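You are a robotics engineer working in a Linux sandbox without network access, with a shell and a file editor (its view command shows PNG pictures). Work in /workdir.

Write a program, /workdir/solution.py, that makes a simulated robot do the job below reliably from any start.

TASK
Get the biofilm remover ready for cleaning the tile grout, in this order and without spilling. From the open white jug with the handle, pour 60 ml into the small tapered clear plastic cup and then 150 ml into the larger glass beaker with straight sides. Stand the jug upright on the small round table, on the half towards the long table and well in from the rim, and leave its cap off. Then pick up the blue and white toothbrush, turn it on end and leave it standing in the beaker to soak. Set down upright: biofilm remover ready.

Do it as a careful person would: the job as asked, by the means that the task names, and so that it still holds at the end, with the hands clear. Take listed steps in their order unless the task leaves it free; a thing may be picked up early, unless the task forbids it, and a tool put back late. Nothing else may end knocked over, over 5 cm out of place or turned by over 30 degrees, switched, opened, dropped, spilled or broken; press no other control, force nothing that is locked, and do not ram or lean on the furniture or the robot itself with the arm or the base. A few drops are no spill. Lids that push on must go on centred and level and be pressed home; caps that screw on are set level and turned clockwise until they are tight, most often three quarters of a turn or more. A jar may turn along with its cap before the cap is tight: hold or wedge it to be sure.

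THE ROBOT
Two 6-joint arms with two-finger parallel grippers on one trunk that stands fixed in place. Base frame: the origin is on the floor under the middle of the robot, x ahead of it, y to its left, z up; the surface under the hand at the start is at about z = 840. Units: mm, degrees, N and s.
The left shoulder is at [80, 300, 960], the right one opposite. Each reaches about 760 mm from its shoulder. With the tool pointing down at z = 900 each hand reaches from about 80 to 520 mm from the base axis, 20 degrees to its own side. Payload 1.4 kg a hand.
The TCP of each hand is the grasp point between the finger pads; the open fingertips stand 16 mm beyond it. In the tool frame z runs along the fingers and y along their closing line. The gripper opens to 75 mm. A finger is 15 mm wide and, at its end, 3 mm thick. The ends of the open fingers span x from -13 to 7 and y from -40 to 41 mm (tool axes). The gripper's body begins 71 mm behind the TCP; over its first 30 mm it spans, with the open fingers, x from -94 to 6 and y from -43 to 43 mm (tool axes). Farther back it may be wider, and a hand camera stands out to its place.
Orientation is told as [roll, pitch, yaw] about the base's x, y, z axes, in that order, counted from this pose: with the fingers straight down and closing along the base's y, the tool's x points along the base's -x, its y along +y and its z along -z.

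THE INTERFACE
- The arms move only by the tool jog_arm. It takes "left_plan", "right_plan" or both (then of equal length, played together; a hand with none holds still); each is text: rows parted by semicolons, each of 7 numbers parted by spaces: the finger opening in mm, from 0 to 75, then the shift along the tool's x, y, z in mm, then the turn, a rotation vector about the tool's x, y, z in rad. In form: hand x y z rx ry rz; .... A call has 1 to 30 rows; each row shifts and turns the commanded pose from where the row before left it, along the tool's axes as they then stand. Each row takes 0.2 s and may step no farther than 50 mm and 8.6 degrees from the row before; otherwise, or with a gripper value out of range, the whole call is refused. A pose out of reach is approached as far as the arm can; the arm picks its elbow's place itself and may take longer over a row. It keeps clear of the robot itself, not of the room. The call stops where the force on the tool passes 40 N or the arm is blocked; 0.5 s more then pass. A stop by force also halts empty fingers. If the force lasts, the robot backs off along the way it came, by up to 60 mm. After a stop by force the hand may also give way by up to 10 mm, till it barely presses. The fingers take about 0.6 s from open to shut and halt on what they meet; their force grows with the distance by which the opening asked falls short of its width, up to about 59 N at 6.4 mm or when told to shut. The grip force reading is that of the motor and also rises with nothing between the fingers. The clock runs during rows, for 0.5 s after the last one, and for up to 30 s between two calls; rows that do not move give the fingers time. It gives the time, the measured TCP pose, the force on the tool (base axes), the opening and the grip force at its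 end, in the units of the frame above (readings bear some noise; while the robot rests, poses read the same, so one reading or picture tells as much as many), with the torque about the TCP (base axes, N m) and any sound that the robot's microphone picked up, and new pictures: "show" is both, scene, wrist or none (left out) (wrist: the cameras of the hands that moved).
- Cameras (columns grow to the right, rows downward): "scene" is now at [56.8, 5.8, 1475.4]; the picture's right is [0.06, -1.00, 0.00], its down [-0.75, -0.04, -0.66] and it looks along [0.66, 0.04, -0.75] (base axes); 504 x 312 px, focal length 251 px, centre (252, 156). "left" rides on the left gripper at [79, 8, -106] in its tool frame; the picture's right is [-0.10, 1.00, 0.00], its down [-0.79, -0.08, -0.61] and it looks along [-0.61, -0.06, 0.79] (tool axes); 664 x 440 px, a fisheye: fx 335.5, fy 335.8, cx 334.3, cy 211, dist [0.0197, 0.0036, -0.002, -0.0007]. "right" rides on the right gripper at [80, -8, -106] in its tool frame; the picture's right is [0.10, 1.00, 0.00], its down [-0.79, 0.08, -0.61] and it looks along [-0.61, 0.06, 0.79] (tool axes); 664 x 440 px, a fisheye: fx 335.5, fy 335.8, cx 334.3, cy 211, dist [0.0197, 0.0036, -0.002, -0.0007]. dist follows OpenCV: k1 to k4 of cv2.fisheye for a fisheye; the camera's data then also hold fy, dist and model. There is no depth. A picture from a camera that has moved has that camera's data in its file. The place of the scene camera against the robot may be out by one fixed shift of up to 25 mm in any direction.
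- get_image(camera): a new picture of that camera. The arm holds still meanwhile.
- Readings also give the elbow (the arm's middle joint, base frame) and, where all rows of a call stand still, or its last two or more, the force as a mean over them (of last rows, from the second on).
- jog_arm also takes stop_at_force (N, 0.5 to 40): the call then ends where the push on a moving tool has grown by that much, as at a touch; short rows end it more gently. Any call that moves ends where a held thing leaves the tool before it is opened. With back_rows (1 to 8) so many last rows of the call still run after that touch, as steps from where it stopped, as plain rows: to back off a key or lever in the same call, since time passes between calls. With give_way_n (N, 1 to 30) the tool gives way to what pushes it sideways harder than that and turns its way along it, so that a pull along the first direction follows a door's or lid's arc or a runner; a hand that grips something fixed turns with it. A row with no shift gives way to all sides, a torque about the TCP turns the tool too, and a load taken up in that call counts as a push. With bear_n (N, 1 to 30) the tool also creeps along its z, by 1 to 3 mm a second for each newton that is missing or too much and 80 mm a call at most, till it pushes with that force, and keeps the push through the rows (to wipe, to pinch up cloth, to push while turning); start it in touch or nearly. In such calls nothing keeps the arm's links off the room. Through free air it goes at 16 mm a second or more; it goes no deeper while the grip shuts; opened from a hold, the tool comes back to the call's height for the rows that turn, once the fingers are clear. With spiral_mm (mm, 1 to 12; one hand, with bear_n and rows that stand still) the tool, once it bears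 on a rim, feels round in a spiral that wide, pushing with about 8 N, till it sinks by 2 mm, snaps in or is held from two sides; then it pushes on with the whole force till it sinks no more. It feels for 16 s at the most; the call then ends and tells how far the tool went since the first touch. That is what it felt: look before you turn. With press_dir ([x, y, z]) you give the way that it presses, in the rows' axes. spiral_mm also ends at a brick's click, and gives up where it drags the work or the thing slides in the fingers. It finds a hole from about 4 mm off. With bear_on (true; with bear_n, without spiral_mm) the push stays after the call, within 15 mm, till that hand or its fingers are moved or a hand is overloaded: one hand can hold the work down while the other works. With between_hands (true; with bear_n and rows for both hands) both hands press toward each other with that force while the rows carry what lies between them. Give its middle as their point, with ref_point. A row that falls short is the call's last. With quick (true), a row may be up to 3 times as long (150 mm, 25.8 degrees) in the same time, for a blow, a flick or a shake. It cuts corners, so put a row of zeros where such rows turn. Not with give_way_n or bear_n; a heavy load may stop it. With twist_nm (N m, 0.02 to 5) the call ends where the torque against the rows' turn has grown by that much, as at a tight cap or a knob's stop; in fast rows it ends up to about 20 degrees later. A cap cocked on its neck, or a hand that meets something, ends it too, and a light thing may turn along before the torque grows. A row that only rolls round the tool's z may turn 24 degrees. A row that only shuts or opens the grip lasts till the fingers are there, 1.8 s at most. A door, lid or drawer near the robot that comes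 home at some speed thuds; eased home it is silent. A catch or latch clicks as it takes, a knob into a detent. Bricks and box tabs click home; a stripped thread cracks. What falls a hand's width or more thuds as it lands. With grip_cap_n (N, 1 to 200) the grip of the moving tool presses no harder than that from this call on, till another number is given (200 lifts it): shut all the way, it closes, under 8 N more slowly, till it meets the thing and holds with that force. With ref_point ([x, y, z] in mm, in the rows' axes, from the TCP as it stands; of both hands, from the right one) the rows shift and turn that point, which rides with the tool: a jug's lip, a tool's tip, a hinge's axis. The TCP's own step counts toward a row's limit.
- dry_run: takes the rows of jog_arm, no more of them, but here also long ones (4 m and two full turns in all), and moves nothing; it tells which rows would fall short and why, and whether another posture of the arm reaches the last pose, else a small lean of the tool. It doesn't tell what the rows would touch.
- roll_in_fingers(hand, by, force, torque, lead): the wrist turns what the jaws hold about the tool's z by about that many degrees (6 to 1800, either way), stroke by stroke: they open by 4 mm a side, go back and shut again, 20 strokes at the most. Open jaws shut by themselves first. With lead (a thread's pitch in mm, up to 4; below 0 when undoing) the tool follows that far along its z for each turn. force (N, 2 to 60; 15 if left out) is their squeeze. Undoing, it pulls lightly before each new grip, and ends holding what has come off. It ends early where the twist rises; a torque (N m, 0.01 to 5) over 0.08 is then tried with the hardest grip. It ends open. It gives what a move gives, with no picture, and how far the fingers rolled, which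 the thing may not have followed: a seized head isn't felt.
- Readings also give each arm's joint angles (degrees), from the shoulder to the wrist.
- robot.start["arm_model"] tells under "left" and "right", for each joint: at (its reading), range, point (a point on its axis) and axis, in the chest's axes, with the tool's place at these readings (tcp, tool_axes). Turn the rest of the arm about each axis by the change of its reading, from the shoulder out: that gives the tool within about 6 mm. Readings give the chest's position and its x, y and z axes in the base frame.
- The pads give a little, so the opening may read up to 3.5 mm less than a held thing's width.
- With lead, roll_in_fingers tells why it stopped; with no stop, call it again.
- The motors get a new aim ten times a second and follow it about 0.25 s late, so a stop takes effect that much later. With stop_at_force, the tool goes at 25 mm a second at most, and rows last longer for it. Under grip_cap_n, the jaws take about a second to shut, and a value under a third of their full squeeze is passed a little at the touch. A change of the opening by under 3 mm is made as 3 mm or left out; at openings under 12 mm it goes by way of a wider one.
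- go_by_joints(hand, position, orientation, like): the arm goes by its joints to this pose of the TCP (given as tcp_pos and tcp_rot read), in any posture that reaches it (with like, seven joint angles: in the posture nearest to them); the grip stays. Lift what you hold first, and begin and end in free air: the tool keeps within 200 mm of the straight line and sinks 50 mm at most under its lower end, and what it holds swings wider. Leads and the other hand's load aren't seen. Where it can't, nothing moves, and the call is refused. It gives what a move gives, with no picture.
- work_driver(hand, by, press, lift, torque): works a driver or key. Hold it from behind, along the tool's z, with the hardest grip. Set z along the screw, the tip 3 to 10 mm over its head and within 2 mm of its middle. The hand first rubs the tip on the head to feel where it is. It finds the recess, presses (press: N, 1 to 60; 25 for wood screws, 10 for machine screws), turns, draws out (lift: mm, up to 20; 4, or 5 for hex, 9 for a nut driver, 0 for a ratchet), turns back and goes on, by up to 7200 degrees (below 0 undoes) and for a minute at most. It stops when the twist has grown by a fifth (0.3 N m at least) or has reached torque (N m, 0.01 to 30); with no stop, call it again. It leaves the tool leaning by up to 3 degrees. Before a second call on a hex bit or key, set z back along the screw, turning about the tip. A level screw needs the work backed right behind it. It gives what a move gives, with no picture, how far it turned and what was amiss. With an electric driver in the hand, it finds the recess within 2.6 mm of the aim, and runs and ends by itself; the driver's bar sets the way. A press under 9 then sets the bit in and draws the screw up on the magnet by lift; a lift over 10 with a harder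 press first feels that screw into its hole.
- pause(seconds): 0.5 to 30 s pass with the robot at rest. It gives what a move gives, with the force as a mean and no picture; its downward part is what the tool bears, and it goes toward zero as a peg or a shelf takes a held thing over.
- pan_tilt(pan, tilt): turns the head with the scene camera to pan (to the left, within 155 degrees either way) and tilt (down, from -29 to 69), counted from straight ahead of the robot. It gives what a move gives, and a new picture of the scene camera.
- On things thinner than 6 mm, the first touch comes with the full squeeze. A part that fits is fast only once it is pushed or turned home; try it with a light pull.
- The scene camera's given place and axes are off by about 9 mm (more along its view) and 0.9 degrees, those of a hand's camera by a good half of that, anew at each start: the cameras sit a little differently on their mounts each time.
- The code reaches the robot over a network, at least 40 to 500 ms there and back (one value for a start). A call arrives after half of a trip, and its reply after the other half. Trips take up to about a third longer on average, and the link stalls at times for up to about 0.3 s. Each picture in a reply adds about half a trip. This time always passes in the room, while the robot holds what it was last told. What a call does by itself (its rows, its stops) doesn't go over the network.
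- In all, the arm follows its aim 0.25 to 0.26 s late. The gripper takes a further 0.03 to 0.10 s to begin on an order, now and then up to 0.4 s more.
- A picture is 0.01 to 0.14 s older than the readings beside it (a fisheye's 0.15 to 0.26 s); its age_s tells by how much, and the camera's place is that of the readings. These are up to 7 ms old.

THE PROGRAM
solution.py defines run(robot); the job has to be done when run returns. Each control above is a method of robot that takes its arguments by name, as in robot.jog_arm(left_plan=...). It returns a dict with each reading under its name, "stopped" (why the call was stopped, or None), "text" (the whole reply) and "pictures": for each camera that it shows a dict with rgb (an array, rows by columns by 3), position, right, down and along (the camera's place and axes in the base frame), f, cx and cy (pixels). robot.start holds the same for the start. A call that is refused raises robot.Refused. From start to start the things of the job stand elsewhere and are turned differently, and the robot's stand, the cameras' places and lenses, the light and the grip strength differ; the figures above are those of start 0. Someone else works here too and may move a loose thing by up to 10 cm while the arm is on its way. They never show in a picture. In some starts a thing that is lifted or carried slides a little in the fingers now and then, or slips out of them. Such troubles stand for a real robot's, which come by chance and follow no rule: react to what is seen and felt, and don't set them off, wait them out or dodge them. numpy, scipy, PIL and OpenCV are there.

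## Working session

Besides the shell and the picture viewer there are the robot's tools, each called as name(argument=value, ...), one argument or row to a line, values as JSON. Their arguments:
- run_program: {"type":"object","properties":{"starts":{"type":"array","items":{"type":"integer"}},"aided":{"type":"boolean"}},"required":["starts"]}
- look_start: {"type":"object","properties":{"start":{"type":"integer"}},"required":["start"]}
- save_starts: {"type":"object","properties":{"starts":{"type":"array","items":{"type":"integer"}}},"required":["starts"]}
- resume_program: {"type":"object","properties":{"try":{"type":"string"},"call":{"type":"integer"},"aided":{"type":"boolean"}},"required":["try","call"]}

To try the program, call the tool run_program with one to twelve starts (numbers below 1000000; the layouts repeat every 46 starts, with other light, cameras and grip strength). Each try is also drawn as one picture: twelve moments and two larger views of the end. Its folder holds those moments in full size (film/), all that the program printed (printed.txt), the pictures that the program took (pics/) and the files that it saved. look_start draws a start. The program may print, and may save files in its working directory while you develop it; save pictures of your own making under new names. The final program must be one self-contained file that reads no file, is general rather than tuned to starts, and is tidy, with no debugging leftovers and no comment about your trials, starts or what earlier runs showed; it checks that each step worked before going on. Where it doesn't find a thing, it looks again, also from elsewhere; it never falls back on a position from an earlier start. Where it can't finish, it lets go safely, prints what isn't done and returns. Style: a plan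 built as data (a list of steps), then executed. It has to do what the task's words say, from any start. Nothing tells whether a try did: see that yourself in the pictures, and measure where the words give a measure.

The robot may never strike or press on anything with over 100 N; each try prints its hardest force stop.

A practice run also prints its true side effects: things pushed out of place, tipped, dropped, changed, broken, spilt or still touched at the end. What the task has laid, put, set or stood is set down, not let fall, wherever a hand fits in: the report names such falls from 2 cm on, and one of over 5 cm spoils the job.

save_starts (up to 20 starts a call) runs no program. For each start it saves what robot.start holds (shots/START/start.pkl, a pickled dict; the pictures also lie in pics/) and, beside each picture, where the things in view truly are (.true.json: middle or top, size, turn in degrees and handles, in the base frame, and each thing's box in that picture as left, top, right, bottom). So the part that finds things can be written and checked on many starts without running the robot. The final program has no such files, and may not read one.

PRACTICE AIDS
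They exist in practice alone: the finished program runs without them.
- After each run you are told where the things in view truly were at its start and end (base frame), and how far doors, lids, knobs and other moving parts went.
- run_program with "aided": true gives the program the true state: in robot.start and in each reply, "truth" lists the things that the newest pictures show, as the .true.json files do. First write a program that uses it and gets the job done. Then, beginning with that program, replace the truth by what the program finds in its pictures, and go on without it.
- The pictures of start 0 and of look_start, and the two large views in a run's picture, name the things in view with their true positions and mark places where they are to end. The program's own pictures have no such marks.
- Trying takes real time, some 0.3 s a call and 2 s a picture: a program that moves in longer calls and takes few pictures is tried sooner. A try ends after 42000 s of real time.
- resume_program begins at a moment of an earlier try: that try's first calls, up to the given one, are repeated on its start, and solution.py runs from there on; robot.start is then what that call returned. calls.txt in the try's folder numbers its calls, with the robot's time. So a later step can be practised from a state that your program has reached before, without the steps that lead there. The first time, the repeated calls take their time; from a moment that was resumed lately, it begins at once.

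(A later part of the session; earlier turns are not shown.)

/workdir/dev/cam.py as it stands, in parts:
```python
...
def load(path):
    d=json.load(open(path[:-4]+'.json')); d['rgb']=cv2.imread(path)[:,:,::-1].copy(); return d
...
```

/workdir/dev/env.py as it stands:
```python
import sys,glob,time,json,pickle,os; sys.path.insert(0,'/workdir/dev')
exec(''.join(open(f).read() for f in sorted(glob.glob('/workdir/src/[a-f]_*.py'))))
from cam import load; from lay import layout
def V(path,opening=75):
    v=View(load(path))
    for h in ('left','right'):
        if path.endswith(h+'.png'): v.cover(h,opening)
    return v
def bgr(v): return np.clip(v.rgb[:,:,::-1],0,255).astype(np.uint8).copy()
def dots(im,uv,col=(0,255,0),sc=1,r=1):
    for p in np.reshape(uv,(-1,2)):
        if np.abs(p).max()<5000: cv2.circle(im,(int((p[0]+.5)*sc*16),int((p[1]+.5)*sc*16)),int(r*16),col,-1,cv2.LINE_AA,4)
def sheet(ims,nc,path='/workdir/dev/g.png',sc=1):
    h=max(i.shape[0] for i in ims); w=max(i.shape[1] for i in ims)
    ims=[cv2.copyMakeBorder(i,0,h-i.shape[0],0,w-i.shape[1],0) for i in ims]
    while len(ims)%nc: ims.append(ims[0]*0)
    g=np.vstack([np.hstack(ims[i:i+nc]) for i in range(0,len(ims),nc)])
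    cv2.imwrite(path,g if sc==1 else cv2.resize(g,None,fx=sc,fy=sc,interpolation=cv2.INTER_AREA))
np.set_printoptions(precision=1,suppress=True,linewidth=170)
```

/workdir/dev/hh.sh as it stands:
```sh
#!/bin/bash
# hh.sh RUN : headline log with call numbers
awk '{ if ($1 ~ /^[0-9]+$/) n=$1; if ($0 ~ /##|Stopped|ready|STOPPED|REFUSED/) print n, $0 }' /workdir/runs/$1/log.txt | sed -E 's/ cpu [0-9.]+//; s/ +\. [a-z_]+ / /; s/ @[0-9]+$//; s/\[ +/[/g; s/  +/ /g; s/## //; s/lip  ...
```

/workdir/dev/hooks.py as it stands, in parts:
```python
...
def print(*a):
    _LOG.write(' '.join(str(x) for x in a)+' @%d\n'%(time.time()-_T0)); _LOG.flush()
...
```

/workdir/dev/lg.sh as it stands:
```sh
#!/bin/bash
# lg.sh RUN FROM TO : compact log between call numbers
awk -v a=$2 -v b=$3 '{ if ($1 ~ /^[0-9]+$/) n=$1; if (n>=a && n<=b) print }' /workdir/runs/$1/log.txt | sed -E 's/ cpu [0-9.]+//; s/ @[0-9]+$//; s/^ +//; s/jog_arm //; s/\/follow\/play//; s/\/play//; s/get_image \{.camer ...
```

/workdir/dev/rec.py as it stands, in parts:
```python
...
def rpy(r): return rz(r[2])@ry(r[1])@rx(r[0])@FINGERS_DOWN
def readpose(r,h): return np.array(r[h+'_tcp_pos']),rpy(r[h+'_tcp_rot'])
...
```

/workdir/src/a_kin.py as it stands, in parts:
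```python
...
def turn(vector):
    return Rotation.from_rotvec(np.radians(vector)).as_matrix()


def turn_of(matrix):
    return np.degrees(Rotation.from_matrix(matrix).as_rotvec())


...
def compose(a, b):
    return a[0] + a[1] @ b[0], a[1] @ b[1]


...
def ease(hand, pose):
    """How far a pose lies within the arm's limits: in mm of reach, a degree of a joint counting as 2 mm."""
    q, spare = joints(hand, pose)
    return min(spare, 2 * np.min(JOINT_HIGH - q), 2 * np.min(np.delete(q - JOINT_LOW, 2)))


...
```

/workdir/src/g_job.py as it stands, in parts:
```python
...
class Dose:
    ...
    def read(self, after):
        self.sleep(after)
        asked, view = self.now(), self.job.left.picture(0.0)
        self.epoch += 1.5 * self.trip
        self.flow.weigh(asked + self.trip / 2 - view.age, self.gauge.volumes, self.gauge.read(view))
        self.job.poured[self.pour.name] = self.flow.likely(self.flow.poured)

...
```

```bash
cd /workdir; python3 - <<'E'
import pickle
R=pickle.load(open('runs/028_start36/rec.pkl','rb'))
for r in R:
    if r['n'] in (37,38,39,40,43,46,49,52,69,72,74) and 'time_s' in r:
        print(r['n'],r['left_tcp_pos'],r['left_tcp_rot'],r['left_joint angles'],len(r['args'].get('left_plan','').split(';')),[ (k,v) for k,v in r.items() if 'reach' in k or 'allow' in k])
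E
cat src/a_kin.py
```

```text
38 [549.4, 57.3, 985.0] [-2.6, -30.3, -40.0] [24.3, 58.2, 0.0, 18.1, 74.9, 79.6, -13.7] 1 []
40 [542.9, 27.0, 990.7] [-1.8, -32.8, -45.0] [27.3, 57.9, 0.0, 18.2, 72.8, 78.8, -15.1] 13 [('left hand out of reach, approached as far as the arm can', "row 1 (row 1: the arm can't take that pose from this posture; short by 12.0 mm and 2.0 degrees)"), ("left joints allow a turn about the tool's z of", [10.0, 0.0])]
43 [540.9, 23.4, 990.7] [-1.7, -32.8, -45.4] [27.7, 57.9, 0.0, 18.2, 72.8, 78.9, -15.1] 7 [('left hand out of reach, approached as far as the arm can', "row 1 (row 1: the arm can't take that pose from this posture; short by 36.0 mm and 5.0 degrees)"), ("left joints allow a turn about the tool's z of", [100.0, 0.0])]
46 [539.6, 19.3, 1005.7] [-1.1, -34.8, -46.0] [28.2, 56.8, 0.0, 17.3, 72.7, 78.9, -14.8] 7 [('left hand out of reach, approached as far as the arm can', "row 1 (row 1: the arm can't take that pose from this posture; short by 36.0 mm and 5.0 degrees)"), ("left joints allow a turn about the tool's z of", [100.0, 0.0])]
49 [532.1, 19.2, 983.3] [-2.7, -30.8, -44.6] [28.6, 58.7, 0.0, 17.8, 74.4, 79.3, -13.9] 7 [('left hand out of reach, approached as far as the arm can', "row 1 (row 1: the arm can't take that pose from this posture; short by 37.0 mm and 5.0 degrees)"), ("left joints allow a turn about the tool's z of", [100.0, 0.0])]
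52 [532.4, 15.8, 998.9] [-1.9, -32.8, -44.7] [29.0, 57.4, 0.0, 17.0, 74.2, 79.7, -13.4] 17 [('left hand out of reach, approached as far as the arm can', "row 1 (row 1: the arm can't take that pose from this posture; short by 31.0 mm and 6.0 degrees)"), ("left joints allow a turn about the tool's z of", [100.0, -10.0])]
69 [504.8, -44.2, 1002.4] [0.6, -35.4, -54.8] [35.9, 59.2, 0.0, 13.6, 73.1, 79.8, -15.6] 23 [('left hand out of reach, approached as far as the arm can', "row 2 (row 2: the arm can't take that pose from this posture; short by 12.0 mm and 2.0 degrees)"), ("left joints allow a turn about the tool's z of", [100.0, 0.0])]
72 [366.3, -226.8, 1036.4] [17.7, -45.6, -100.5] [58.1, 57.3, 0.0, 16.3, 59.7, 76.5, -29.0] 13 [('left hand out of reach, approached as far as the arm can', 'row 6 (row 6: the arm is stretched; short by 45.0 mm and 7.0 degrees)'), ("left joints allow a turn about the tool's z of", [90.0, 0.0])]
74 [261.0, -285.7, 1032.7] [21.6, -45.2, -111.0] [70.7, 56.3, 0.0, 20.3, 54.9, 81.6, -27.4] 18 [('left hand out of reach, approached as far as the arm can', 'row 3 (row 3: the arm is stretched; short by 11.0 mm and 1.0 degrees)'), ("left joints allow a turn about the tool's z of", [90.0, 0.0])]
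"""Doses the biofilm remover into the cup and the beaker, stands the jug back and puts the toothbrush in to soak.

Lengths are in mm, angles in degrees, poses are (position, rotation matrix) in the robot's base frame.
"""
import contextlib
import math
import time

import cv2
import numpy as np
from scipy.ndimage import gaussian_filter1d, median_filter
from scipy.optimize import least_squares
from scipy.spatial import cKDTree
from scipy.spatial.transform import Rotation


class Trouble(Exception):
    """A step could not be done."""


# ---------------------------------------------------------------- kinematics

TABLE = 840.0
UP = np.array([0.0, 0.0, 1.0])
FINGERS_DOWN = np.diag([-1.0, 1.0, -1.0])
ARM_BASE = {'left': np.array([60.0, 300.0, 960.0]), 'right': np.array([60.0, -300.0, 960.0])}
SHOULDER, UPPER_ARM, FOREARM, ELBOW_OFFSET, WRIST = 20.0, 264.0, 252.2, 13.77, 74.0
WRIST_TO_TCP = np.array([44.0, 0.0, 166.3])
JOINT_LOW = np.array([-148.0, -88.0, 15.0, -88.0, -88.0, -118.0])
JOINT_HIGH = np.array([148.0, 118.0, 175.0, 88.0, 88.0, 118.0])
STIFFNESS = np.array([80.0, 80.0, 80.0, 10.0, 10.0, 10.0])
CAMERA_ON_TOOL = {'left': np.array([79.0, 8.0, -106.0]), 'right': np.array([80.0, -8.0, -106.0])}


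def rx(angle):
    c, s = math.cos(math.radians(angle)), math.sin(math.radians(angle))
    return np.array([[1, 0, 0], [0, c, -s], [0, s, c]])


def ry(angle):
    c, s = math.cos(math.radians(angle)), math.sin(math.radians(angle))
    return np.array([[c, 0, s], [0, 1, 0], [-s, 0, c]])


def rz(angle):
    c, s = math.cos(math.radians(angle)), math.sin(math.radians(angle))
    return np.array([[c, -s, 0], [s, c, 0], [0, 0, 1]])


def turn(vector):
    return Rotation.from_rotvec(np.radians(vector)).as_matrix()


def turn_of(matrix):
    return np.degrees(Rotation.from_matrix(matrix).as_rotvec())


def wrap(angle):
    return (angle + 180.0) % 360.0 - 180.0


def bearing(vector):
    return math.degrees(math.atan2(vector[1], vector[0]))


def towards(azimuth):
    return rz(azimuth)[:, 0]


def on_table(xy, height=0.0):
    return np.array([xy[0], xy[1], TABLE + height])


def aim(azimuth, dip):
    """Tool rotation with the fingers along an azimuth, dipped below level, closing horizontally."""
    return rz(azimuth) @ ry(dip - 90) @ FINGERS_DOWN


def from_angles(roll, pitch, yaw):
    return rz(yaw) @ ry(pitch) @ rx(roll) @ FINGERS_DOWN


def angles_of(rot):
    """Roll, pitch and yaw of a tool rotation; sound also where the fingers are level."""
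    m = rot @ FINGERS_DOWN
    yaw, pitch = bearing(m[:, 0]), math.degrees(math.atan2(-m[2, 0], math.hypot(m[0, 0], m[1, 0])))
    return [bearing((ry(-pitch) @ rz(-yaw) @ m)[1:, 1]), pitch, yaw]


def compose(a, b):
    return a[0] + a[1] @ b[0], a[1] @ b[1]


def invert(a):
    return -a[1].T @ a[0], a[1].T


def place(pose, points):
    return pose[0] + np.asarray(points, float) @ pose[1].T


def blend(a, b, share):
    return a[0] + share * (b[0] - a[0]), a[1] @ turn(share * turn_of(a[1].T @ b[1]))


def chain(hand, q):
    """Tool pose, and a point on each joint's axis with its direction."""
    yaw = rz(q[0])
    shoulder = ARM_BASE[hand] + SHOULDER * yaw[:, 0]
    elbow = shoulder + UPPER_ARM * (yaw @ ry(q[1]))[:, 2]
    wrist = elbow + FOREARM * (yaw @ ry(q[1] + q[2] - ELBOW_OFFSET))[:, 2]
    link = yaw @ ry(q[1] + q[2] + q[3])
    centre = wrist + WRIST * link[:, 2]
    rot = link @ rx(q[4]) @ rz(q[5])
    points = np.array([ARM_BASE[hand], shoulder, elbow, wrist, centre, centre])
    axes = np.array([UP, yaw[:, 1], yaw[:, 1], yaw[:, 1], link[:, 0], rot[:, 2]])
    return (centre + rot @ WRIST_TO_TCP, rot), points, axes


def joints(hand, pose):
    """Joint angles for a tool pose, and the reach that is left to spare."""
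    centre = pose[0] - pose[1] @ WRIST_TO_TCP - ARM_BASE[hand]
    yaw = bearing(centre)
    m = rz(-yaw) @ pose[1]
    slope = math.degrees(math.atan2(m[0, 2], m[2, 2]))
    slope += 360 * (slope < -60)
    out = math.hypot(centre[0], centre[1]) - SHOULDER - WRIST * math.sin(math.radians(slope))
    high = centre[2] - WRIST * math.cos(math.radians(slope))
    span = math.hypot(out, high)
    bend = math.acos(min(1.0, max(-1.0, (span ** 2 - UPPER_ARM ** 2 - FOREARM ** 2) / (2 * UPPER_ARM * FOREARM))))
    lean = math.degrees(math.atan2(out, high)
                        - math.atan2(FOREARM * math.sin(bend), UPPER_ARM + FOREARM * math.cos(bend)))
    elbow = math.degrees(bend) + ELBOW_OFFSET
    swing = math.degrees(math.asin(min(1.0, max(-1.0, -m[1, 2]))))
    roll = math.degrees(math.atan2(m[1, 0], m[1, 1]))
    return np.array([yaw, lean, elbow, slope - lean - elbow, swing, roll]), UPPER_ARM + FOREARM - span


def ease(hand, pose):
    """How far a pose lies within the arm's limits: in mm of reach, a degree of a joint counting as 2 mm."""
    q, spare = joints(hand, pose)
    return min(spare, 2 * np.min(JOINT_HIGH - q), 2 * np.min(np.delete(q - JOINT_LOW, 2)))


def give(hand, q, centre_of_mass):
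    """Degrees by which each joint yields to one newton hanging at a point of the tool."""
    pose, points, axes = chain(hand, q)
    torque = np.sum(axes * np.cross(place(pose, centre_of_mass) - points, -UP), axis=1) / 1000
    return np.degrees(torque / STIFFNESS)
```

```bash
cd /workdir; python3 - <<'E'
import pickle,glob
R=pickle.load(open('runs/028_start36/rec.pkl','rb'))
for r in R:
    if r['n'] <12 and 'time_s' in r:
        print(r['n'],r['left_tcp_pos'],r['left_tcp_rot'],r['left_joint angles'],len(r['args'].get('left_plan','').split(';')),[ (k,v) for k,v in r.items() if 'reach' in k or 'allow' in k])
print()
for f in sorted(glob.glob('runs/02[2-8]_*/rec.pkl')):
    try: R=pickle.load(open(f,'rb'))
    except Exception as e: continue
    for r in R:
        o=[(k[:5],v) for k,v in r.items() if 'reach' in k]
        if o and 'start36' not in f: print(f[5:-8],r['n'],r['stack'][-4:-1],o[0][1][:110], r[o[0][0].strip()+'_joint angles'])
E
```

```text
1 [346.0, 301.3, 1012.6] [-0.5, 0.7, 0.2] [-0.5, 14.0, 0.0, 81.5, 85.2, 89.5, -0.3] 3 [("left joints allow a turn about the tool's z of", [120.0, -120.0])]
2 [301.3, 380.1, 1030.2] [0.2, -9.7, 15.0] [-18.0, -2.1, 0.0, 94.3, 78.1, 89.7, -3.0] 3 [("left joints allow a turn about the tool's z of", [120.0, -130.0])]
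3 [301.1, 380.1, 1030.2] [0.2, -9.7, 15.0] [-18.1, -2.2, 0.0, 94.4, 78.1, 89.7, -3.0] 1 [("right joints allow a turn about the tool's z of", [120.0, -120.0])]
4 [301.1, 380.1, 1030.2] [0.2, -9.7, 15.0] [-18.1, -2.2, 0.0, 94.4, 78.1, 89.7, -3.0] 1 [("right joints allow a turn about the tool's z of", [120.0, -120.0])]
5 [301.0, 380.1, 1030.2] [0.2, -9.7, 15.0] [-18.1, -2.2, 0.0, 94.4, 78.1, 89.7, -3.0] 1 []
6 [567.3, 95.9, 984.4] [-0.4, -42.5, -58.8] [16.1, 41.9, 0.0, 52.3, 52.1, 62.4, -34.3] 13 [("left joints allow a turn about the tool's z of", [80.0, -160.0])]
8 [527.7, -1.8, 1010.7] [-0.8, -34.5, -37.0] [32.1, 57.1, 0.0, 15.5, 73.1, 86.4, -4.1] 6 [('left hand out of reach, approached as far as the arm can', "row 5 (row 5: the arm can't take that pose from this posture; short by 17.0 mm and 4.0 degrees)"), ("left joints allow a turn about the tool's z of", [20.0, -30.0])]
10 [548.2, 57.9, 979.6] [-2.9, -29.4, -39.8] [24.3, 59.5, 0.0, 16.5, 76.2, 79.7, -13.7] 16 [('left hand out of reach, approached as far as the arm can', "row 2 (row 2: the arm can't take that pose from this posture; short by 12.0 mm and 1.0 degrees)"), ("left joints allow a turn about the tool's z of", [100.0, 0.0])]
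11 [550.0, 57.4, 983.3] [-2.6, -30.2, -39.9] [24.3, 58.6, 0.0, 17.7, 75.1, 79.7, -13.7] 1 [("right joints allow a turn about the tool's z of", [160.0, -80.0])]

022_start31 117 ['_run_code', 'soak_brush', 'grip'] row 1 (row 1: the arm can't take that pose from this posture; short by 0.0 mm and 3.0 degrees) [26.6, 44.5, 0.0, 77.1, -17.7, 72.0, -6.3]
025_start12 46 ['watch', 'travel', 'follow'] row 14 (row 14: the arm can't take that pose from this posture; short by 24.0 mm and 4.0 degrees) [23.5, 56.0, 0.0, 18.6, 68.2, 74.1, -20.1]
025_start12 265 ['look_at', 'travel', 'follow'] row 12 (row 12: the arm can't take that pose from this posture; short by 16.0 mm and 6.0 degrees) [8.6, 50.2, 0.0, 18.5, 78.1, 60.5, -33.1]
025_start12 288 ['look_at', 'travel', 'follow'] row 21 (row 21: the arm can't take that pose from this posture; short by 3.0 mm and 6.0 degrees) [6.9, 53.2, 0.0, 16.8, 75.4, 56.9, -21.4]
025_start19 122 ['grasp_brush', 'shift', 'follow'] row 2 (row 2: the arm can't take that pose from this posture; short by 7.0 mm and 0.0 degrees) [36.1, 67.7, 0.0, 21.3, 63.2, 87.5, -7.0]
025_start19 123 ['take_brush', 'grasp_brush', 'settle'] row 1 (row 1: the arm can't take that pose from this posture; short by 12.0 mm and 1.0 degrees) [35.9, 70.4, 0.0, 18.9, 63.2, 87.5, -7.0]
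025_start19 124 ['take_brush', 'grasp_brush', 'settle'] row 1 (row 1: the arm can't take that pose from this posture; short by 10.0 mm and 1.0 degrees) [36.0, 71.3, 0.0, 17.0, 63.9, 87.6, -6.8]
025_start31 296 ['grasp_brush', 'travel', 'follow'] row 4 (row 4: the arm can't take that pose from this posture; short by 11.0 mm and 3.0 degrees) [28.3, 63.3, 0.0, 20.0, 78.6, 85.1, -7.1]
025_start31 326 ['survey', 'travel', 'follow'] row 22 (row 22: joint 4 at its end (1 is at the shoulder); short by 15.0 mm and 3.0 degrees) [-48.6, -0.8, 0.0, 85.0, 87.5, 92.7, 6.1]
025_start31 333 ['look_at', 'travel', 'follow'] row 1 (row 1: joint 4 at its end (1 is at the shoulder); short by 14.0 mm and 2.0 degrees) [-47.4, -2.8, 0.0, 85.0, 87.7, 93.3, 6.3]
025_start31 335 ['look_at', 'travel', 'follow'] row 1 (row 1: joint 4 at its end (1 is at the shoulder); short by 40.0 mm and 5.0 degrees) [-47.5, -3.7, 0.0, 85.9, 87.6, 93.6, 6.5]
025_start31 337 ['look_at', 'travel', 'follow'] row 1 (row 1: joint 4 at its end (1 is at the shoulder); short by 42.0 mm and 5.0 degrees) [-48.0, -4.1, 0.0, 86.3, 87.6, 93.5, 6.4]
025_start31 340 ['survey', 'travel', 'follow'] row 1 (row 1: joint 4 at its end (1 is at the shoulder); short by 42.0 mm and 6.0 degrees) [-48.4, -5.2, 0.0, 87.4, 87.6, 93.7, 6.5]
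025_start31 347 ['look_at', 'travel', 'follow'] row 1 (row 1: joint 4 at its end (1 is at the shoulder); short by 23.0 mm and 3.0 degrees) [-47.3, -7.4, 0.0, 88.1, 87.9, 94.3, 6.7]
025_start31 349 ['survey', 'travel', 'follow'] row 1 (row 1: joint 4 at its end (1 is at the shoulder); short by 32.0 mm and 7.0 degrees) [-47.4, -8.5, 0.0, 89.2, 87.9, 94.6, 7.4]
025_start31 353 ['look_at', 'travel', 'follow'] row 1 (row 1: joint 4 at its end (1 is at the shoulder); short by 28.0 mm and 3.0 degrees) [-46.2, -11.7, 0.0, 90.9, 87.9, 95.3, 7.7]
025_start31 355 ['survey', 'travel', 'follow'] row 1 (row 1: joint 4 at its end (1 is at the shoulder); short by 28.0 mm and 7.0 degrees) [-45.7, -12.2, 0.0, 91.4, 87.8, 95.7, 8.5]
025_start31 356 ['park', 'travel', 'follow'] row 1 (row 1: joint 4 at its end (1 is at the shoulder); short by 24.0 mm and 2.0 degrees) [-45.0, -15.4, 0.0, 93.1, 87.8, 96.3, 8.9]
026_start1 193 ['watch', 'travel', 'follow'] row 7 (row 7: the arm is stretched; short by 6.0 mm and 1.0 degrees) [9.1, 63.0, 0.0, 20.3, 55.9, 42.6, -43.4]
026_start12 82 ['watch', 'travel', 'follow'] row 2 (row 2: the arm is stretched; short by 10.0 mm and 1.0 degrees) [21.0, 61.1, 0.0, 19.0, 57.4, 69.3, -20.0]
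026_start12 84 ['watch', 'travel', 'follow'] row 1 (row 1: the arm is stretched; short by 30.0 mm and 5.0 degrees) [21.3, 60.0, 0.0, 20.3, 57.0, 69.7, -19.9]
026_start12 135 ['watch', 'travel', 'follow'] row 7 (row 7: the arm can't take that pose from this posture; short by 24.0 mm and 0.0 degrees) [9.9, 67.0, 0.0, 20.8, 60.0, 46.0, -49.5]
026_start12 143 ['watch', 'travel', 'follow'] row 2 (row 2: the arm is stretched; short by 32.0 mm and 0.0 degrees) [17.9, 67.1, 0.0, 20.7, 44.5, 65.9, -18.3]
026_start12 169 ['look_at', 'travel', 'follow'] row 14 (row 14: the arm can't take that pose from this posture; short by 4.0 mm and 1.0 degrees) [22.0, 65.2, 0.0, 20.3, 62.8, 67.8, -25.0]
026_start12 177 ['look_at', 'travel', 'follow'] row 11 (row 11: the arm can't take that pose from this posture; short by 30.0 mm and 6.0 degrees) [16.6, 55.3, 0.0, 17.0, 83.4, 71.4, -23.7]
026_start12 181 ['survey', 'travel', 'follow'] row 12 (row 12: joint 4 at its end (1 is at the shoulder); short by 27.0 mm and 3.0 degrees) [1.7, 3.2, 0.0, 79.0, 87.4, 98.4, 23.4]
026_start12 212 ['watch', 'travel', 'follow'] row 1 (row 1: joint 4 at its end (1 is at the shoulder); short by 23.0 mm and 4.0 degrees) [1.6, 2.9, 0.0, 79.3, 87.4, 98.2, 23.4]
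026_start12 214 ['watch', 'travel', 'follow'] row 1 (row 1: joint 4 at its end (1 is at the shoulder); short by 38.0 mm and 7.0 degrees) [1.5, 2.9, 0.0, 79.3, 87.4, 98.2, 23.4]
026_start12 239 ['stand_jug', 'travel', 'follow'] row 1 (row 1: joint 4 at its end (1 is at the shoulder); short by 37.0 mm and 8.0 degrees) [1.7, 2.8, 0.0, 79.4, 87.5, 98.2, 23.9]
026_start12 257 ['park', 'travel', 'follow'] row 1 (row 1: joint 4 at its end (1 is at the shoulder); short by 16.0 mm and 4.0 degrees) [1.8, 2.8, 0.0, 79.4, 87.5, 98.2, 23.9]
027_start1 227 ['attempt', 'soak_brush', 'grip'] row 1 (row 1: the arm can't take that pose from this posture; short by 0.0 mm and 4.0 degrees) [30.6, 41.7, 0.0, 83.4, -25.4, 89.1, -0.3]
027_start34 215 ['attempt', 'soak_brush', 'grip'] row 1 (row 1: the arm can't take that pose from this posture; short by 0.0 mm and 3.0 degrees) [27.1, 41.4, 0.0, 82.6, -21.8, 73.5, -4.8]
028_start22 8 ['look_at', 'travel', 'follow'] row 4 (row 4: the arm can't take that pose from this posture; short by 6.0 mm and 1.0 degrees) [44.1, 55.4, 0.0, 19.5, 73.3, 99.3, 13.7]
028_start27 236 ['attempt', 'soak_brush', 'grip'] row 1 (row 1: the arm is stretched; short by 0.0 mm and 5.0 degrees) [34.8, 65.1, 0.0, 39.7, -7.5, 88.3, 0.0]
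028_start7 120 ['look_at', 'travel', 'follow'] row 2 (row 2: joint 4 at its end (1 is at the shoulder); short by 25.0 mm and 1.0 degrees) [46.5, 50.7, 0.0, 42.1, 88.5, 168.9, 92.2]
028_start7 122 ['look_at', 'travel', 'follow'] row 1 (row 1: joint 4 at its end (1 is at the shoulder); short by 3.0 mm and 7.0 degrees) [46.5, 50.5, 0.0, 43.5, 88.3, 169.1, 92.7]
028_start7 124 ['look_at', 'travel', 'follow'] row 1 (row 1: joint 4 at its end (1 is at the shoulder); short by 9.0 mm and 6.0 degrees) [46.4, 49.7, 0.0, 45.7, 86.1, 169.5, 92.4]
028_start7 126 ['look_at', 'travel', 'follow'] row 1 (row 1: joint 4 at its end (1 is at the shoulder); short by 12.0 mm and 7.0 degrees) [46.2, 49.8, 0.0, 44.0, 87.6, 169.9, 93.6]
028_start7 129 ['look_at', 'travel', 'follow'] row 1 (row 1: joint 4 at its end (1 is at the shoulder); short by 28.0 mm and 7.0 degrees) [47.6, 45.4, 0.0, 52.1, 87.6, 174.0, 92.4]
028_start7 131 ['look_at', 'travel', 'follow'] row 1 (row 1: joint 4 at its end (1 is at the shoulder); short by 24.0 mm and 7.0 degrees) [47.6, 45.8, 0.0, 51.6, 87.6, 174.0, 92.2]
028_start7 134 ['survey', 'travel', 'follow'] row 1 (row 1: joint 4 at its end (1 is at the shoulder); short by 25.0 mm and 7.0 degrees) [47.7, 46.4, 0.0, 50.8, 88.2, 174.0, 92.9]
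028_start7 140 ['survey', 'travel', 'follow'] row 2 (row 2: joint 4 at its end (1 is at the shoulder); short by 35.0 mm and 6.0 degrees) [49.4, 43.2, 0.0, 100.0, -84.1, 173.6, -40.6]
028_start7 142 ['look_at', 'travel', 'follow'] row 13 (row 13: the arm can't take that pose from this posture; short by 33.0 mm and 6.0 degrees) [16.2, 53.6, 0.0, 17.5, 80.9, 69.5, -32.9]
028_start7 144 ['look_at', 'travel', 'follow'] row 6 (row 6: the arm would meet the other arm; short by 14.0 mm and 3.0 degrees) [29.7, 32.6, 0.0, 55.7, 58.2, 101.8, 7.9]
028_start7 147 ['look_at', 'travel', 'follow'] row 1 (row 1: joint 4 at its end (1 is at the shoulder); short by 34.0 mm and 6.0 degrees) [49.2, 45.0, 0.0, 95.8, -88.9, 173.4, -41.1]
028_start7 149 ['look_at', 'travel', 'follow'] row 1 (row 1: joint 4 at its end (1 is at the shoulder); short by 8.0 mm and 8.0 degrees) [49.2, 44.9, 0.0, 95.9, -87.2, 172.9, -39.7]
028_start7 151 ['look_at', 'travel', 'follow'] row 1 (row 1: joint 4 at its end (1 is at the shoulder); short by 13.0 mm and 8.0 degrees) [49.1, 44.9, 0.0, 95.9, -86.5, 172.9, -39.3]
028_start7 154 ['survey', 'travel', 'follow'] row 1 (row 1: joint 4 at its end (1 is at the shoulder); short by 12.0 mm and 7.0 degrees) [49.0, 44.9, 0.0, 95.9, -86.0, 172.5, -38.8]
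028_start7 155 ['survey', 'travel', 'follow'] row 15 (row 15: the arm would meet the robot's body; short by 6.0 mm and 2.0 degrees) [33.2, 23.4, 0.0, 156.7, -75.8, 132.9, 75.0]
028_start7 159 ['look_at', 'travel', 'follow'] row 1 (row 1: joint 4 at its end (1 is at the shoulder); short by 19.0 mm and 2.0 degrees) [-21.5, 6.5, 0.0, 78.5, 87.7, 90.6, -6.3]
028_start7 161 ['look_at', 'travel', 'follow'] row 1 (row 1: joint 4 at its end (1 is at the shoulder); short by 34.0 mm and 7.0 degrees) [-21.5, 6.4, 0.0, 78.8, 87.5, 90.8, -5.9]
028_start7 163 ['survey', 'travel', 'follow'] row 1 (row 1: joint 4 at its end (1 is at the shoulder); short by 43.0 mm and 5.0 degrees) [-21.7, 6.1, 0.0, 79.1, 87.5, 90.8, -6.0]
028_start7 194 ['stand_jug', 'travel', 'follow'] row 1 (row 1: joint 4 at its end (1 is at the shoulder); short by 33.0 mm and 2.0 degrees) [-22.0, 5.9, 0.0, 79.4, 87.4, 90.8, -6.2]
028_start7 234 ['watch', 'travel', 'follow'] row 1 (row 1: joint 4 at its end (1 is at the shoulder); short by 31.0 mm and 3.0 degrees) [-22.5, 6.9, 0.0, 78.0, 87.5, 90.8, -7.1]
028_start7 250 ['attempt', 'soak_brush', 'grip'] row 1 (row 1: the arm can't take that pose from this posture; short by 0.0 mm and 4.0 degrees) [26.2, 41.1, 0.0, 83.2, -23.4, 70.6, -5.6]
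028_start7 254 ['park', 'travel', 'follow'] row 1 (row 1: joint 4 at its end (1 is at the shoulder); short by 32.0 mm and 7.0 degrees) [-22.5, 7.0, 0.0, 77.8, 87.7, 90.9, -6.7]
```

```bash
cd /workdir; sed -n 1,14p runs/028_start36/calls.txt | cut -c1-200; cat > dev/t_short.py <<'E'
exec(open('/workdir/dev/rec.py').read())
import pickle,sys
d=sys.argv[1]; h=sys.argv[2]; a,b=map(int,sys.argv[3:5])
R=pickle.load(open(f'/workdir/runs/{d}/rec.pkl','rb')); S=pickle.load(open(f'/workdir/runs/{d}/start.pkl','rb'))
cmd=readpose(S,h); t=0
for r in R:
    if 'time_s' not in r: continue
    if r['call']=='go_by_joints' and r['args']['hand']==h: cmd=(np.array(r['args']['position']),rpy(r['args']['orientation']))
    if h+'_plan' in r['args']:
        rows=[np.array(x.split(),float) for x in r['args'][h+'_plan'].split(';')]; cs=[]
        for x in rows: cmd=compose(cmd,(x[1:4],turn(np.degrees(x[4:])))); cs.append(cmd)
        rd=readpose(r,h); o=[v for k,v in r.items() if 'reach' in k]
        if a<=r['n']<=b:
            k=int(np.argmin([np.linalg.norm(c[0]-rd[0]) for c in cs]))
            print(r['n'],'dt %.1f'%(r['time_s']-t),'rows',len(rows),'miss',(rd[0]-cmd[0]).round(0),turn_of(rd[1]@cmd[1].T).round(0),'nearest row',k+1,'by %.0f'%np.linalg.norm(cs[k][0]-rd[0]),o[0][:80] if o else '', 'ease',[int(ease(h,c)) for c in cs][:14])
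        if o or r.get('stopped'): cmd=rd
    t=r['time_s']
E
python3 dev/t_short.py 028_start36 left 1 76; python3 dev/t_short.py 028_start7 right 112 160;  python3 dev/t_short.py 028_start22 left 1 50
```

```text
1 1.3 s jog_arm
2 2.7 s jog_arm
3 4.0 s jog_arm
4 6.3 s jog_arm
5 7.7 s pan_tilt
6 15.5 s jog_arm
7 16.1 s get_image
8 18.9 s jog_arm
9 19.5 s get_image
10 21.5 s jog_arm
11 27.6 s jog_arm
12 28.2 s get_image
13 38.0 s jog_arm
14 38.9 s jog_arm
1 dt 1.3 rows 3 miss [ 0.  0. -3.] [-0.  0.  0.] nearest row 3 by 3  ease [40, 23, 5]
2 dt 1.4 rows 3 miss [1. 0. 0.] [0. 0. 0.] nearest row 3 by 1  ease [10, 15, 20]
6 dt 7.8 rows 13 miss [-2.  3.  2.] [0. 1. 1.] nearest row 13 by 4  ease [23, 27, 32, 36, 40, 44, 48, 52, 50, 44, 39, 33, 28]
8 dt 3.4 rows 6 miss [21. 35.  1.] [-2. -1. -9.] nearest row 4 by 15 row 5 (row 5: the arm can't take that pose from this posture; short by 17.0 mm a ease [19, 11, 4, -1, -6, -11]
10 dt 2.6 rows 16 miss [ 156. -367.  -26.] [ -8. -20. -42.] nearest row 2 by 28 row 2 (row 2: the arm can't take that pose from this posture; short by 12.0 mm a ease [0, -4, -4, -3, -1, 0, 3, 7, 12, 15, 16, 16, 17, 17]
40 dt 2.6 rows 13 miss [-21. 360. -87.] [27. 32. 59.] nearest row 1 by 13 row 1 (row 1: the arm can't take that pose from this posture; short by 12.0 mm a ease [-3, -9, -19, -30, -44, -61, -80, -102, -125, -133, -139, -144, -148]
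43 dt 3.2 rows 7 miss [-10.   1.   1.] [ 1. -0. -0.] nearest row 7 by 10 row 1 (row 1: the arm can't take that pose from this posture; short by 36.0 mm a ease [-18, -39, -62, -48, -34, -20, -6]
46 dt 3.3 rows 7 miss [-1. -4. 14.] [-1. -2. -0.] nearest row 7 by 15 row 1 (row 1: the arm can't take that pose from this posture; short by 36.0 mm a ease [-16, -35, -57, -42, -28, -14, 0]
49 dt 3.1 rows 7 miss [ -4.  -3. -23.] [2. 4. 1.] nearest row 7 by 23 row 1 (row 1: the arm can't take that pose from this posture; short by 37.0 mm a ease [-16, -36, -58, -43, -27, -12, 3]
52 dt 3.1 rows 17 miss [ 324. -173. -164.] [-30. -35. -63.] nearest row 1 by 35 row 1 (row 1: the arm can't take that pose from this posture; short by 31.0 mm a ease [-14, -31, -49, -68, -61, -54, -46, -49, -58, -66, -75, -84, -93, -101]
69 dt 4.0 rows 23 miss [-26. -65.   6.] [-1. -3. -9.] nearest row 2 by 22 row 2 (row 2: the arm can't take that pose from this posture; short by 12.0 mm a ease [0, -3, -8, -17, -28, -42, -58, -76, -96, -95, -93, -90, -86, -81]
72 dt 5.8 rows 13 miss [ 16. 181. -22.] [ 7. 16. 39.] nearest row 5 by 17 row 6 (row 6: the arm is stretched; short by 45.0 mm and 7.0 degrees) ease [6, 8, 8, 4, -3, -13, -26, -43, -62, -84, -99, -114, -126]
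74 dt 2.3 rows 18 miss [  8.   5. -20.] [ -1. -10. -44.] nearest row 3 by 14 row 3 (row 3: the arm is stretched; short by 11.0 mm and 1.0 degrees) ease [1, 0, -5, -13, -24, -37, -53, -71, -69, -68, -67, -65, -63, -62]
76 dt 3.7 rows 30 miss [-542. -107. -101.] [-15. -19. -87.] nearest row 9 by 20 row 9 (row 9: the arm would meet the robot's body; short by 6.0 mm and 1.0 degre ease [27, 51, 74, 94, 112, 122, 113, 104, 95, 97, 98, 101, 97, 82]
118 dt 1.8 rows 3 miss [-0.  0. -1.] [ 0. -0. -0.] nearest row 1 by 1  ease [26, 26, 26]
119 dt 2.1 rows 7 miss [ 1. -2.  1.] [1. 0. 0.] nearest row 7 by 3  ease [23, 21, 19, 17, 16, 9, -23]
120 dt 1.0 rows 11 miss [30. 17. -2.] [-19. -38. -27.] nearest row 1 by 8 row 2 (row 2: joint 4 at its end (1 is at the shoulder); short by 25.0 mm and 1. ease [-10, -20, 2, 14, 22, 27, 31, 35, 37, 40, 42]
122 dt 2.4 rows 15 miss [ 38. -38.   4.] [-3.  1. -5.] nearest row 1 by 7 row 1 (row 1: joint 4 at its end (1 is at the shoulder); short by 3.0 mm and 7.0 ease [-100, -182, -215, -140, -135, -134, -144, -212, -200, -186, -168, -145, -116, -80]
124 dt 2.4 rows 21 miss [ 55.  69. -16.] [ 12. -13. -18.] nearest row 1 by 9 row 1 (row 1: joint 4 at its end (1 is at the shoulder); short by 9.0 mm and 6.0 ease [-89, -175, -217, -135, -128, -126, -125, -136, -219, -206, -191, -174, -153, -129]
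126 dt 3.6 rows 30 miss [ 60. 255. -85.] [ 12.   4. -11.] nearest row 1 by 12 row 1 (row 1: joint 4 at its end (1 is at the shoulder); short by 12.0 mm and 7. ease [-92, -150, -178, -190, -196, -198, -199, -198, -210, -199, -187, -173, -159, -142]
127 dt 0.9 rows 1 miss [ 1. -3. -6.] [-1.  0. -1.] nearest row 1 by 7  ease [9]
129 dt 2.2 rows 26 miss [-122.  -54.   -8.] [-7.  7. 18.] nearest row 1 by 32 row 1 (row 1: joint 4 at its end (1 is at the shoulder); short by 28.0 mm and 7. ease [-129, -164, -175, -189, -235, -281, -325, -369, -412, -453, -438, -422, -405, -387]
131 dt 2.1 rows 28 miss [ 60.  74. -12.] [  5.  -7. -12.] nearest row 1 by 23 row 1 (row 1: joint 4 at its end (1 is at the shoulder); short by 24.0 mm and 7. ease [-149, -178, -186, -188, -188, -199, -232, -263, -250, -235, -219, -203, -185, -167]
134 dt 1.1 rows 30 miss [ 288. -194.  218.] [-65.  11.  49.] nearest row 1 by 24 row 1 (row 1: joint 4 at its end (1 is at the shoulder); short by 25.0 mm and 7. ease [-140, -170, -179, -182, -204, -243, -282, -319, -355, -390, -360, -329, -298, -267]
135 dt 1.0 rows 2 miss [ 5.  1. -2.] [-1. -0. -0.] nearest row 2 by 5  ease [8, 10]
140 dt 1.1 rows 29 miss [ 32.  40. -32.] [-12.  -2.   2.] nearest row 1 by 19 row 2 (row 2: joint 4 at its end (1 is at the shoulder); short by 35.0 mm and 6. ease [4, -53, -49, -27, -74, -121, -168, -215, -262, -309, -297, -284, -269, -253]
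147 dt 9.9 rows 26 miss [-221. -330.  259.] [ 45.  -6. -14.] nearest row 1 by 44 row 1 (row 1: joint 4 at its end (1 is at the shoulder); short by 34.0 mm and 6. ease [-41, -43, -11, -50, -93, -138, -182, -227, -271, -316, -360, -403, -387, -364]
149 dt 2.3 rows 26 miss [ 52. -33.  35.] [-0. -0.  1.] nearest row 1 by 7 row 1 (row 1: joint 4 at its end (1 is at the shoulder); short by 8.0 mm and 8.0 ease [-72, -84, -81, -60, -67, -72, -77, -89, -86, -83, -77, -71, -63, -55]
151 dt 2.0 rows 24 miss [ 45.  75. -20.] [ 17. -13. -12.] nearest row 1 by 13 row 1 (row 1: joint 4 at its end (1 is at the shoulder); short by 13.0 mm and 8. ease [-61, -74, -74, -62, -52, -57, -62, -81, -61, -54, -47, -70, -88, -101]
154 dt 1.0 rows 30 miss [ 156.  232. -140.] [14. 22. 54.] nearest row 1 by 15 row 1 (row 1: joint 4 at its end (1 is at the shoulder); short by 12.0 mm and 7. ease [-68, -75, -68, -79, -87, -113, -143, -172, -202, -231, -223, -214, -205, -196]
155 dt 4.1 rows 15 miss [137. -40. 150.] [  6. -38. -26.] nearest row 6 by 37 row 15 (row 15: the arm would meet the robot's body; short by 6.0 mm and 2.0 deg ease [14, 20, 29, 38, 47, 57, 67, 78, 75, 66, 57, 49, 40, 32]
157 dt 4.5 rows 19 miss [26.  2.  2.] [-1.  3.  3.] nearest row 18 by 20  ease [40, 43, 47, 51, 55, 58, 62, 66, 69, 80, 91, 101, 94, 82]
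1 dt 1.2 rows 3 miss [ 1. -1. -5.] [ 0.  1. -0.] nearest row 3 by 5  ease [40, 23, 5]
2 dt 1.2 rows 3 miss [ 2. -2.  1.] [-0.  0.  0.] nearest row 3 by 3  ease [10, 15, 20]
6 dt 7.0 rows 15 miss [-0.  3.  3.] [-0. -0.  1.] nearest row 15 by 5  ease [21, 24, 26, 29, 31, 34, 36, 39, 42, 44, 39, 34, 29, 25]
8 dt 3.3 rows 4 miss [ 4.  7. -6.] [ 0.  1. -2.] nearest row 4 by 10 row 4 (row 4: the arm can't take that pose from this posture; short by 6.0 mm an ease [13, 7, 1, -2]
10 dt 6.0 rows 18 miss [ 0. -2.  1.] [ 0. -1.  0.] nearest row 18 by 2  ease [4, 6, 8, 11, 14, 18, 22, 26, 25, 24, 22, 21, 20, 19]
39 dt 6.1 rows 16 miss [-6.  2.  7.] [-0. -0.  1.] nearest row 16 by 9  ease [19, 23, 27, 32, 36, 40, 45, 41, 37, 33, 30, 26, 23, 21]
```

```bash
cd /workdir; dev/hh.sh 028_start4; dev/lg.sh 028_start4 88 116 150 | grep -v "locate jug\|see_load\|nudge cap"
```

```text
 survey ()
10 take_jug ()
25 pour ('cup', 60.0)
28 WATCH cup az 135 dist 358 high 213
28 PLAN cup side 90 heading -9 lip z 94 onset 76.3 grip [-16.2 2.9 113.1]
45 LIP cup at [-2.6 18.1 178.4] err [-0.3 3.3 1.1] tilt 44.5 true 44.0 turn err [-1. -2.4 -0.9]
48 LIP cup at [-1.8 5.3 169.9] err [-2.1 2.2 -0.9] tilt 45.4 true 44.1 turn err [-1.7 -2.7 -0.4]
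51 LIP cup at [3.5 -6.7 170.7] err [-3.6 5. -1.3] tilt 49.9 true 48.1 turn err [-2.4 -2.9 0.4]
61 pour ('beaker', 150.0)
64 WATCH beaker az 120 dist 302 high 181
64 PLAN beaker side 90 heading -3 lip z 121 onset 78.4 grip [-16.3 3. 123.7]
77 LIP beaker at [4.7 -4.4 198.6] err [-2.7 5.1 1.4] tilt 43.9 true 42.7 turn err [-1.4 -1.2 0.6]
80 LIP beaker at [3.5 -2. 196.3] err [-2.5 5.1 0.6] tilt 43.4 true 42.2 turn err [-1.2 -0.5 0.8]
83 LIP beaker at [1.6 -4.3 174.6] err [-2. 3.7 0.8] tilt 49.8 true 49.0 turn err [-0.8 0.7 0.8]
93 stand_jug ()
112 take_brush ()
119 TROUBLE the toothbrush is out of reach
132 TROUBLE the toothbrush is out of reach
142 TROUBLE the toothbrush is out of reach
142 Stopped: the toothbrush is out of reach. Not done: pick up the toothbrush; stand the toothbrush in the beaker; take the hands clear.
144 END
88 t=103.9 go_by_joints right _move2/move/jump [605.1, -71.4, 1023.2] w 60.3 
90 t=105.3 go_by_joints right _move2/move/jump [604.2, -83.5, 1021.1] w 60.3 
92 t=106.8 go_by_joints right _move2/move/jump [606.1, -91.7, 1022.3] w 60.3 
## stand_jug ()
94 t=110.7 left travel [307.2, 377.2, 1031.8] w 75.0 
95 t=112.5 go_by_joints right _move2/move/jump [604.9, -95.8, 1072.9] w 60.3 
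97 t=114.0 go_by_joints right _move2/move/jump [607.4, -115.3, 1068.0] w 60.3 
99 t=115.5 go_by_joints right _move2/move/jump [615.4, -128.5, 1068.3] w 60.3 
101 t=116.9 go_by_joints right _move2/move/jump [627.9, -138.4, 1065.9] w 60.3 
103 t=118.3 go_by_joints right _move2/move/jump [626.9, -137.7, 995.8] w 60.3 
104 t=119.2 go_by_joints right _move2/move/jump [630.6, -138.1, 989.3] w 60.3 
105 t=120.0 go_by_joints right _move2/move/jump [630.1, -136.9, 972.6] w 60.3 
106 t=120.8 go_by_joints right _move2/move/jump [629.9, -137.0, 972.2] w 60.3 
107 t=121.6 go_by_joints right _move2/move/jump [629.7, -137.7, 970.3] w 60.3 
108 t=122.4 go_by_joints right stand_jug/set_down/jump [629.6, -137.4, 970.3] w 60.3 
109 t=124.4 right leave_jug/grip [629.3, -137.0, 970.7] w 75.0 
110 t=126.4 right leave_jug [573.9, -224.6, 992.5] w 75.0 
111 t=129.1 right travel [537.0, -229.0, 1037.1] w 75.0 
112 IMG right see/look_at/look/picture
. register 0.99 2.75 turn [1.2 -0. -0. ] shift [-2.7 -1.9 2. ]
. nudge brush 2.15 moved [-1.3 0.8] err [3.7 5.8] 1
. nudge beaker 0.30 moved [2.7 0.1] err [8.1 8.9] 
. nudge cup 0.29 moved [0.8 -3. ] err [6.3 5.3] 
. nudge jug 0.92 moved [-5. -8.] err [5.7 6.2] -1
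. search jug 0.93 err [8.4 7.4] -1
. nudge jug 0.93 moved [-2.1 -3.3] err [8.2 7.2] -1
. find jug True err [8.4 7.4] -1
## take_brush ()
113 t=133.9 right travel [468.6, -70.9, 958.7] w 75.0 
114 IMG right see/look_at/look/picture
. register 1.00 1.26 turn [0.7 0.1 -0.4] shift [1.2 3.1 1. ]
. nudge brush 1.16 moved [-1.7 -2.9] err [5.2 3.5] -0
. nudge jug 0.78 moved [-0.7 0.5] err [7.7 7.9] 1
. search brush 1.16 err [3.6 -0.2] -1
. nudge brush 1.16 moved [-0.6 -1.2] err [3.6 -0.1] -0
. find brush True err [3.6 -0.1] -0
115 t=137.6 right travel [557.9, -82.6, 893.1] w 37.9 
116 t=138.3 right grasp_brush/settle [559.0, -81.9, 899.5] w 37.9 
```

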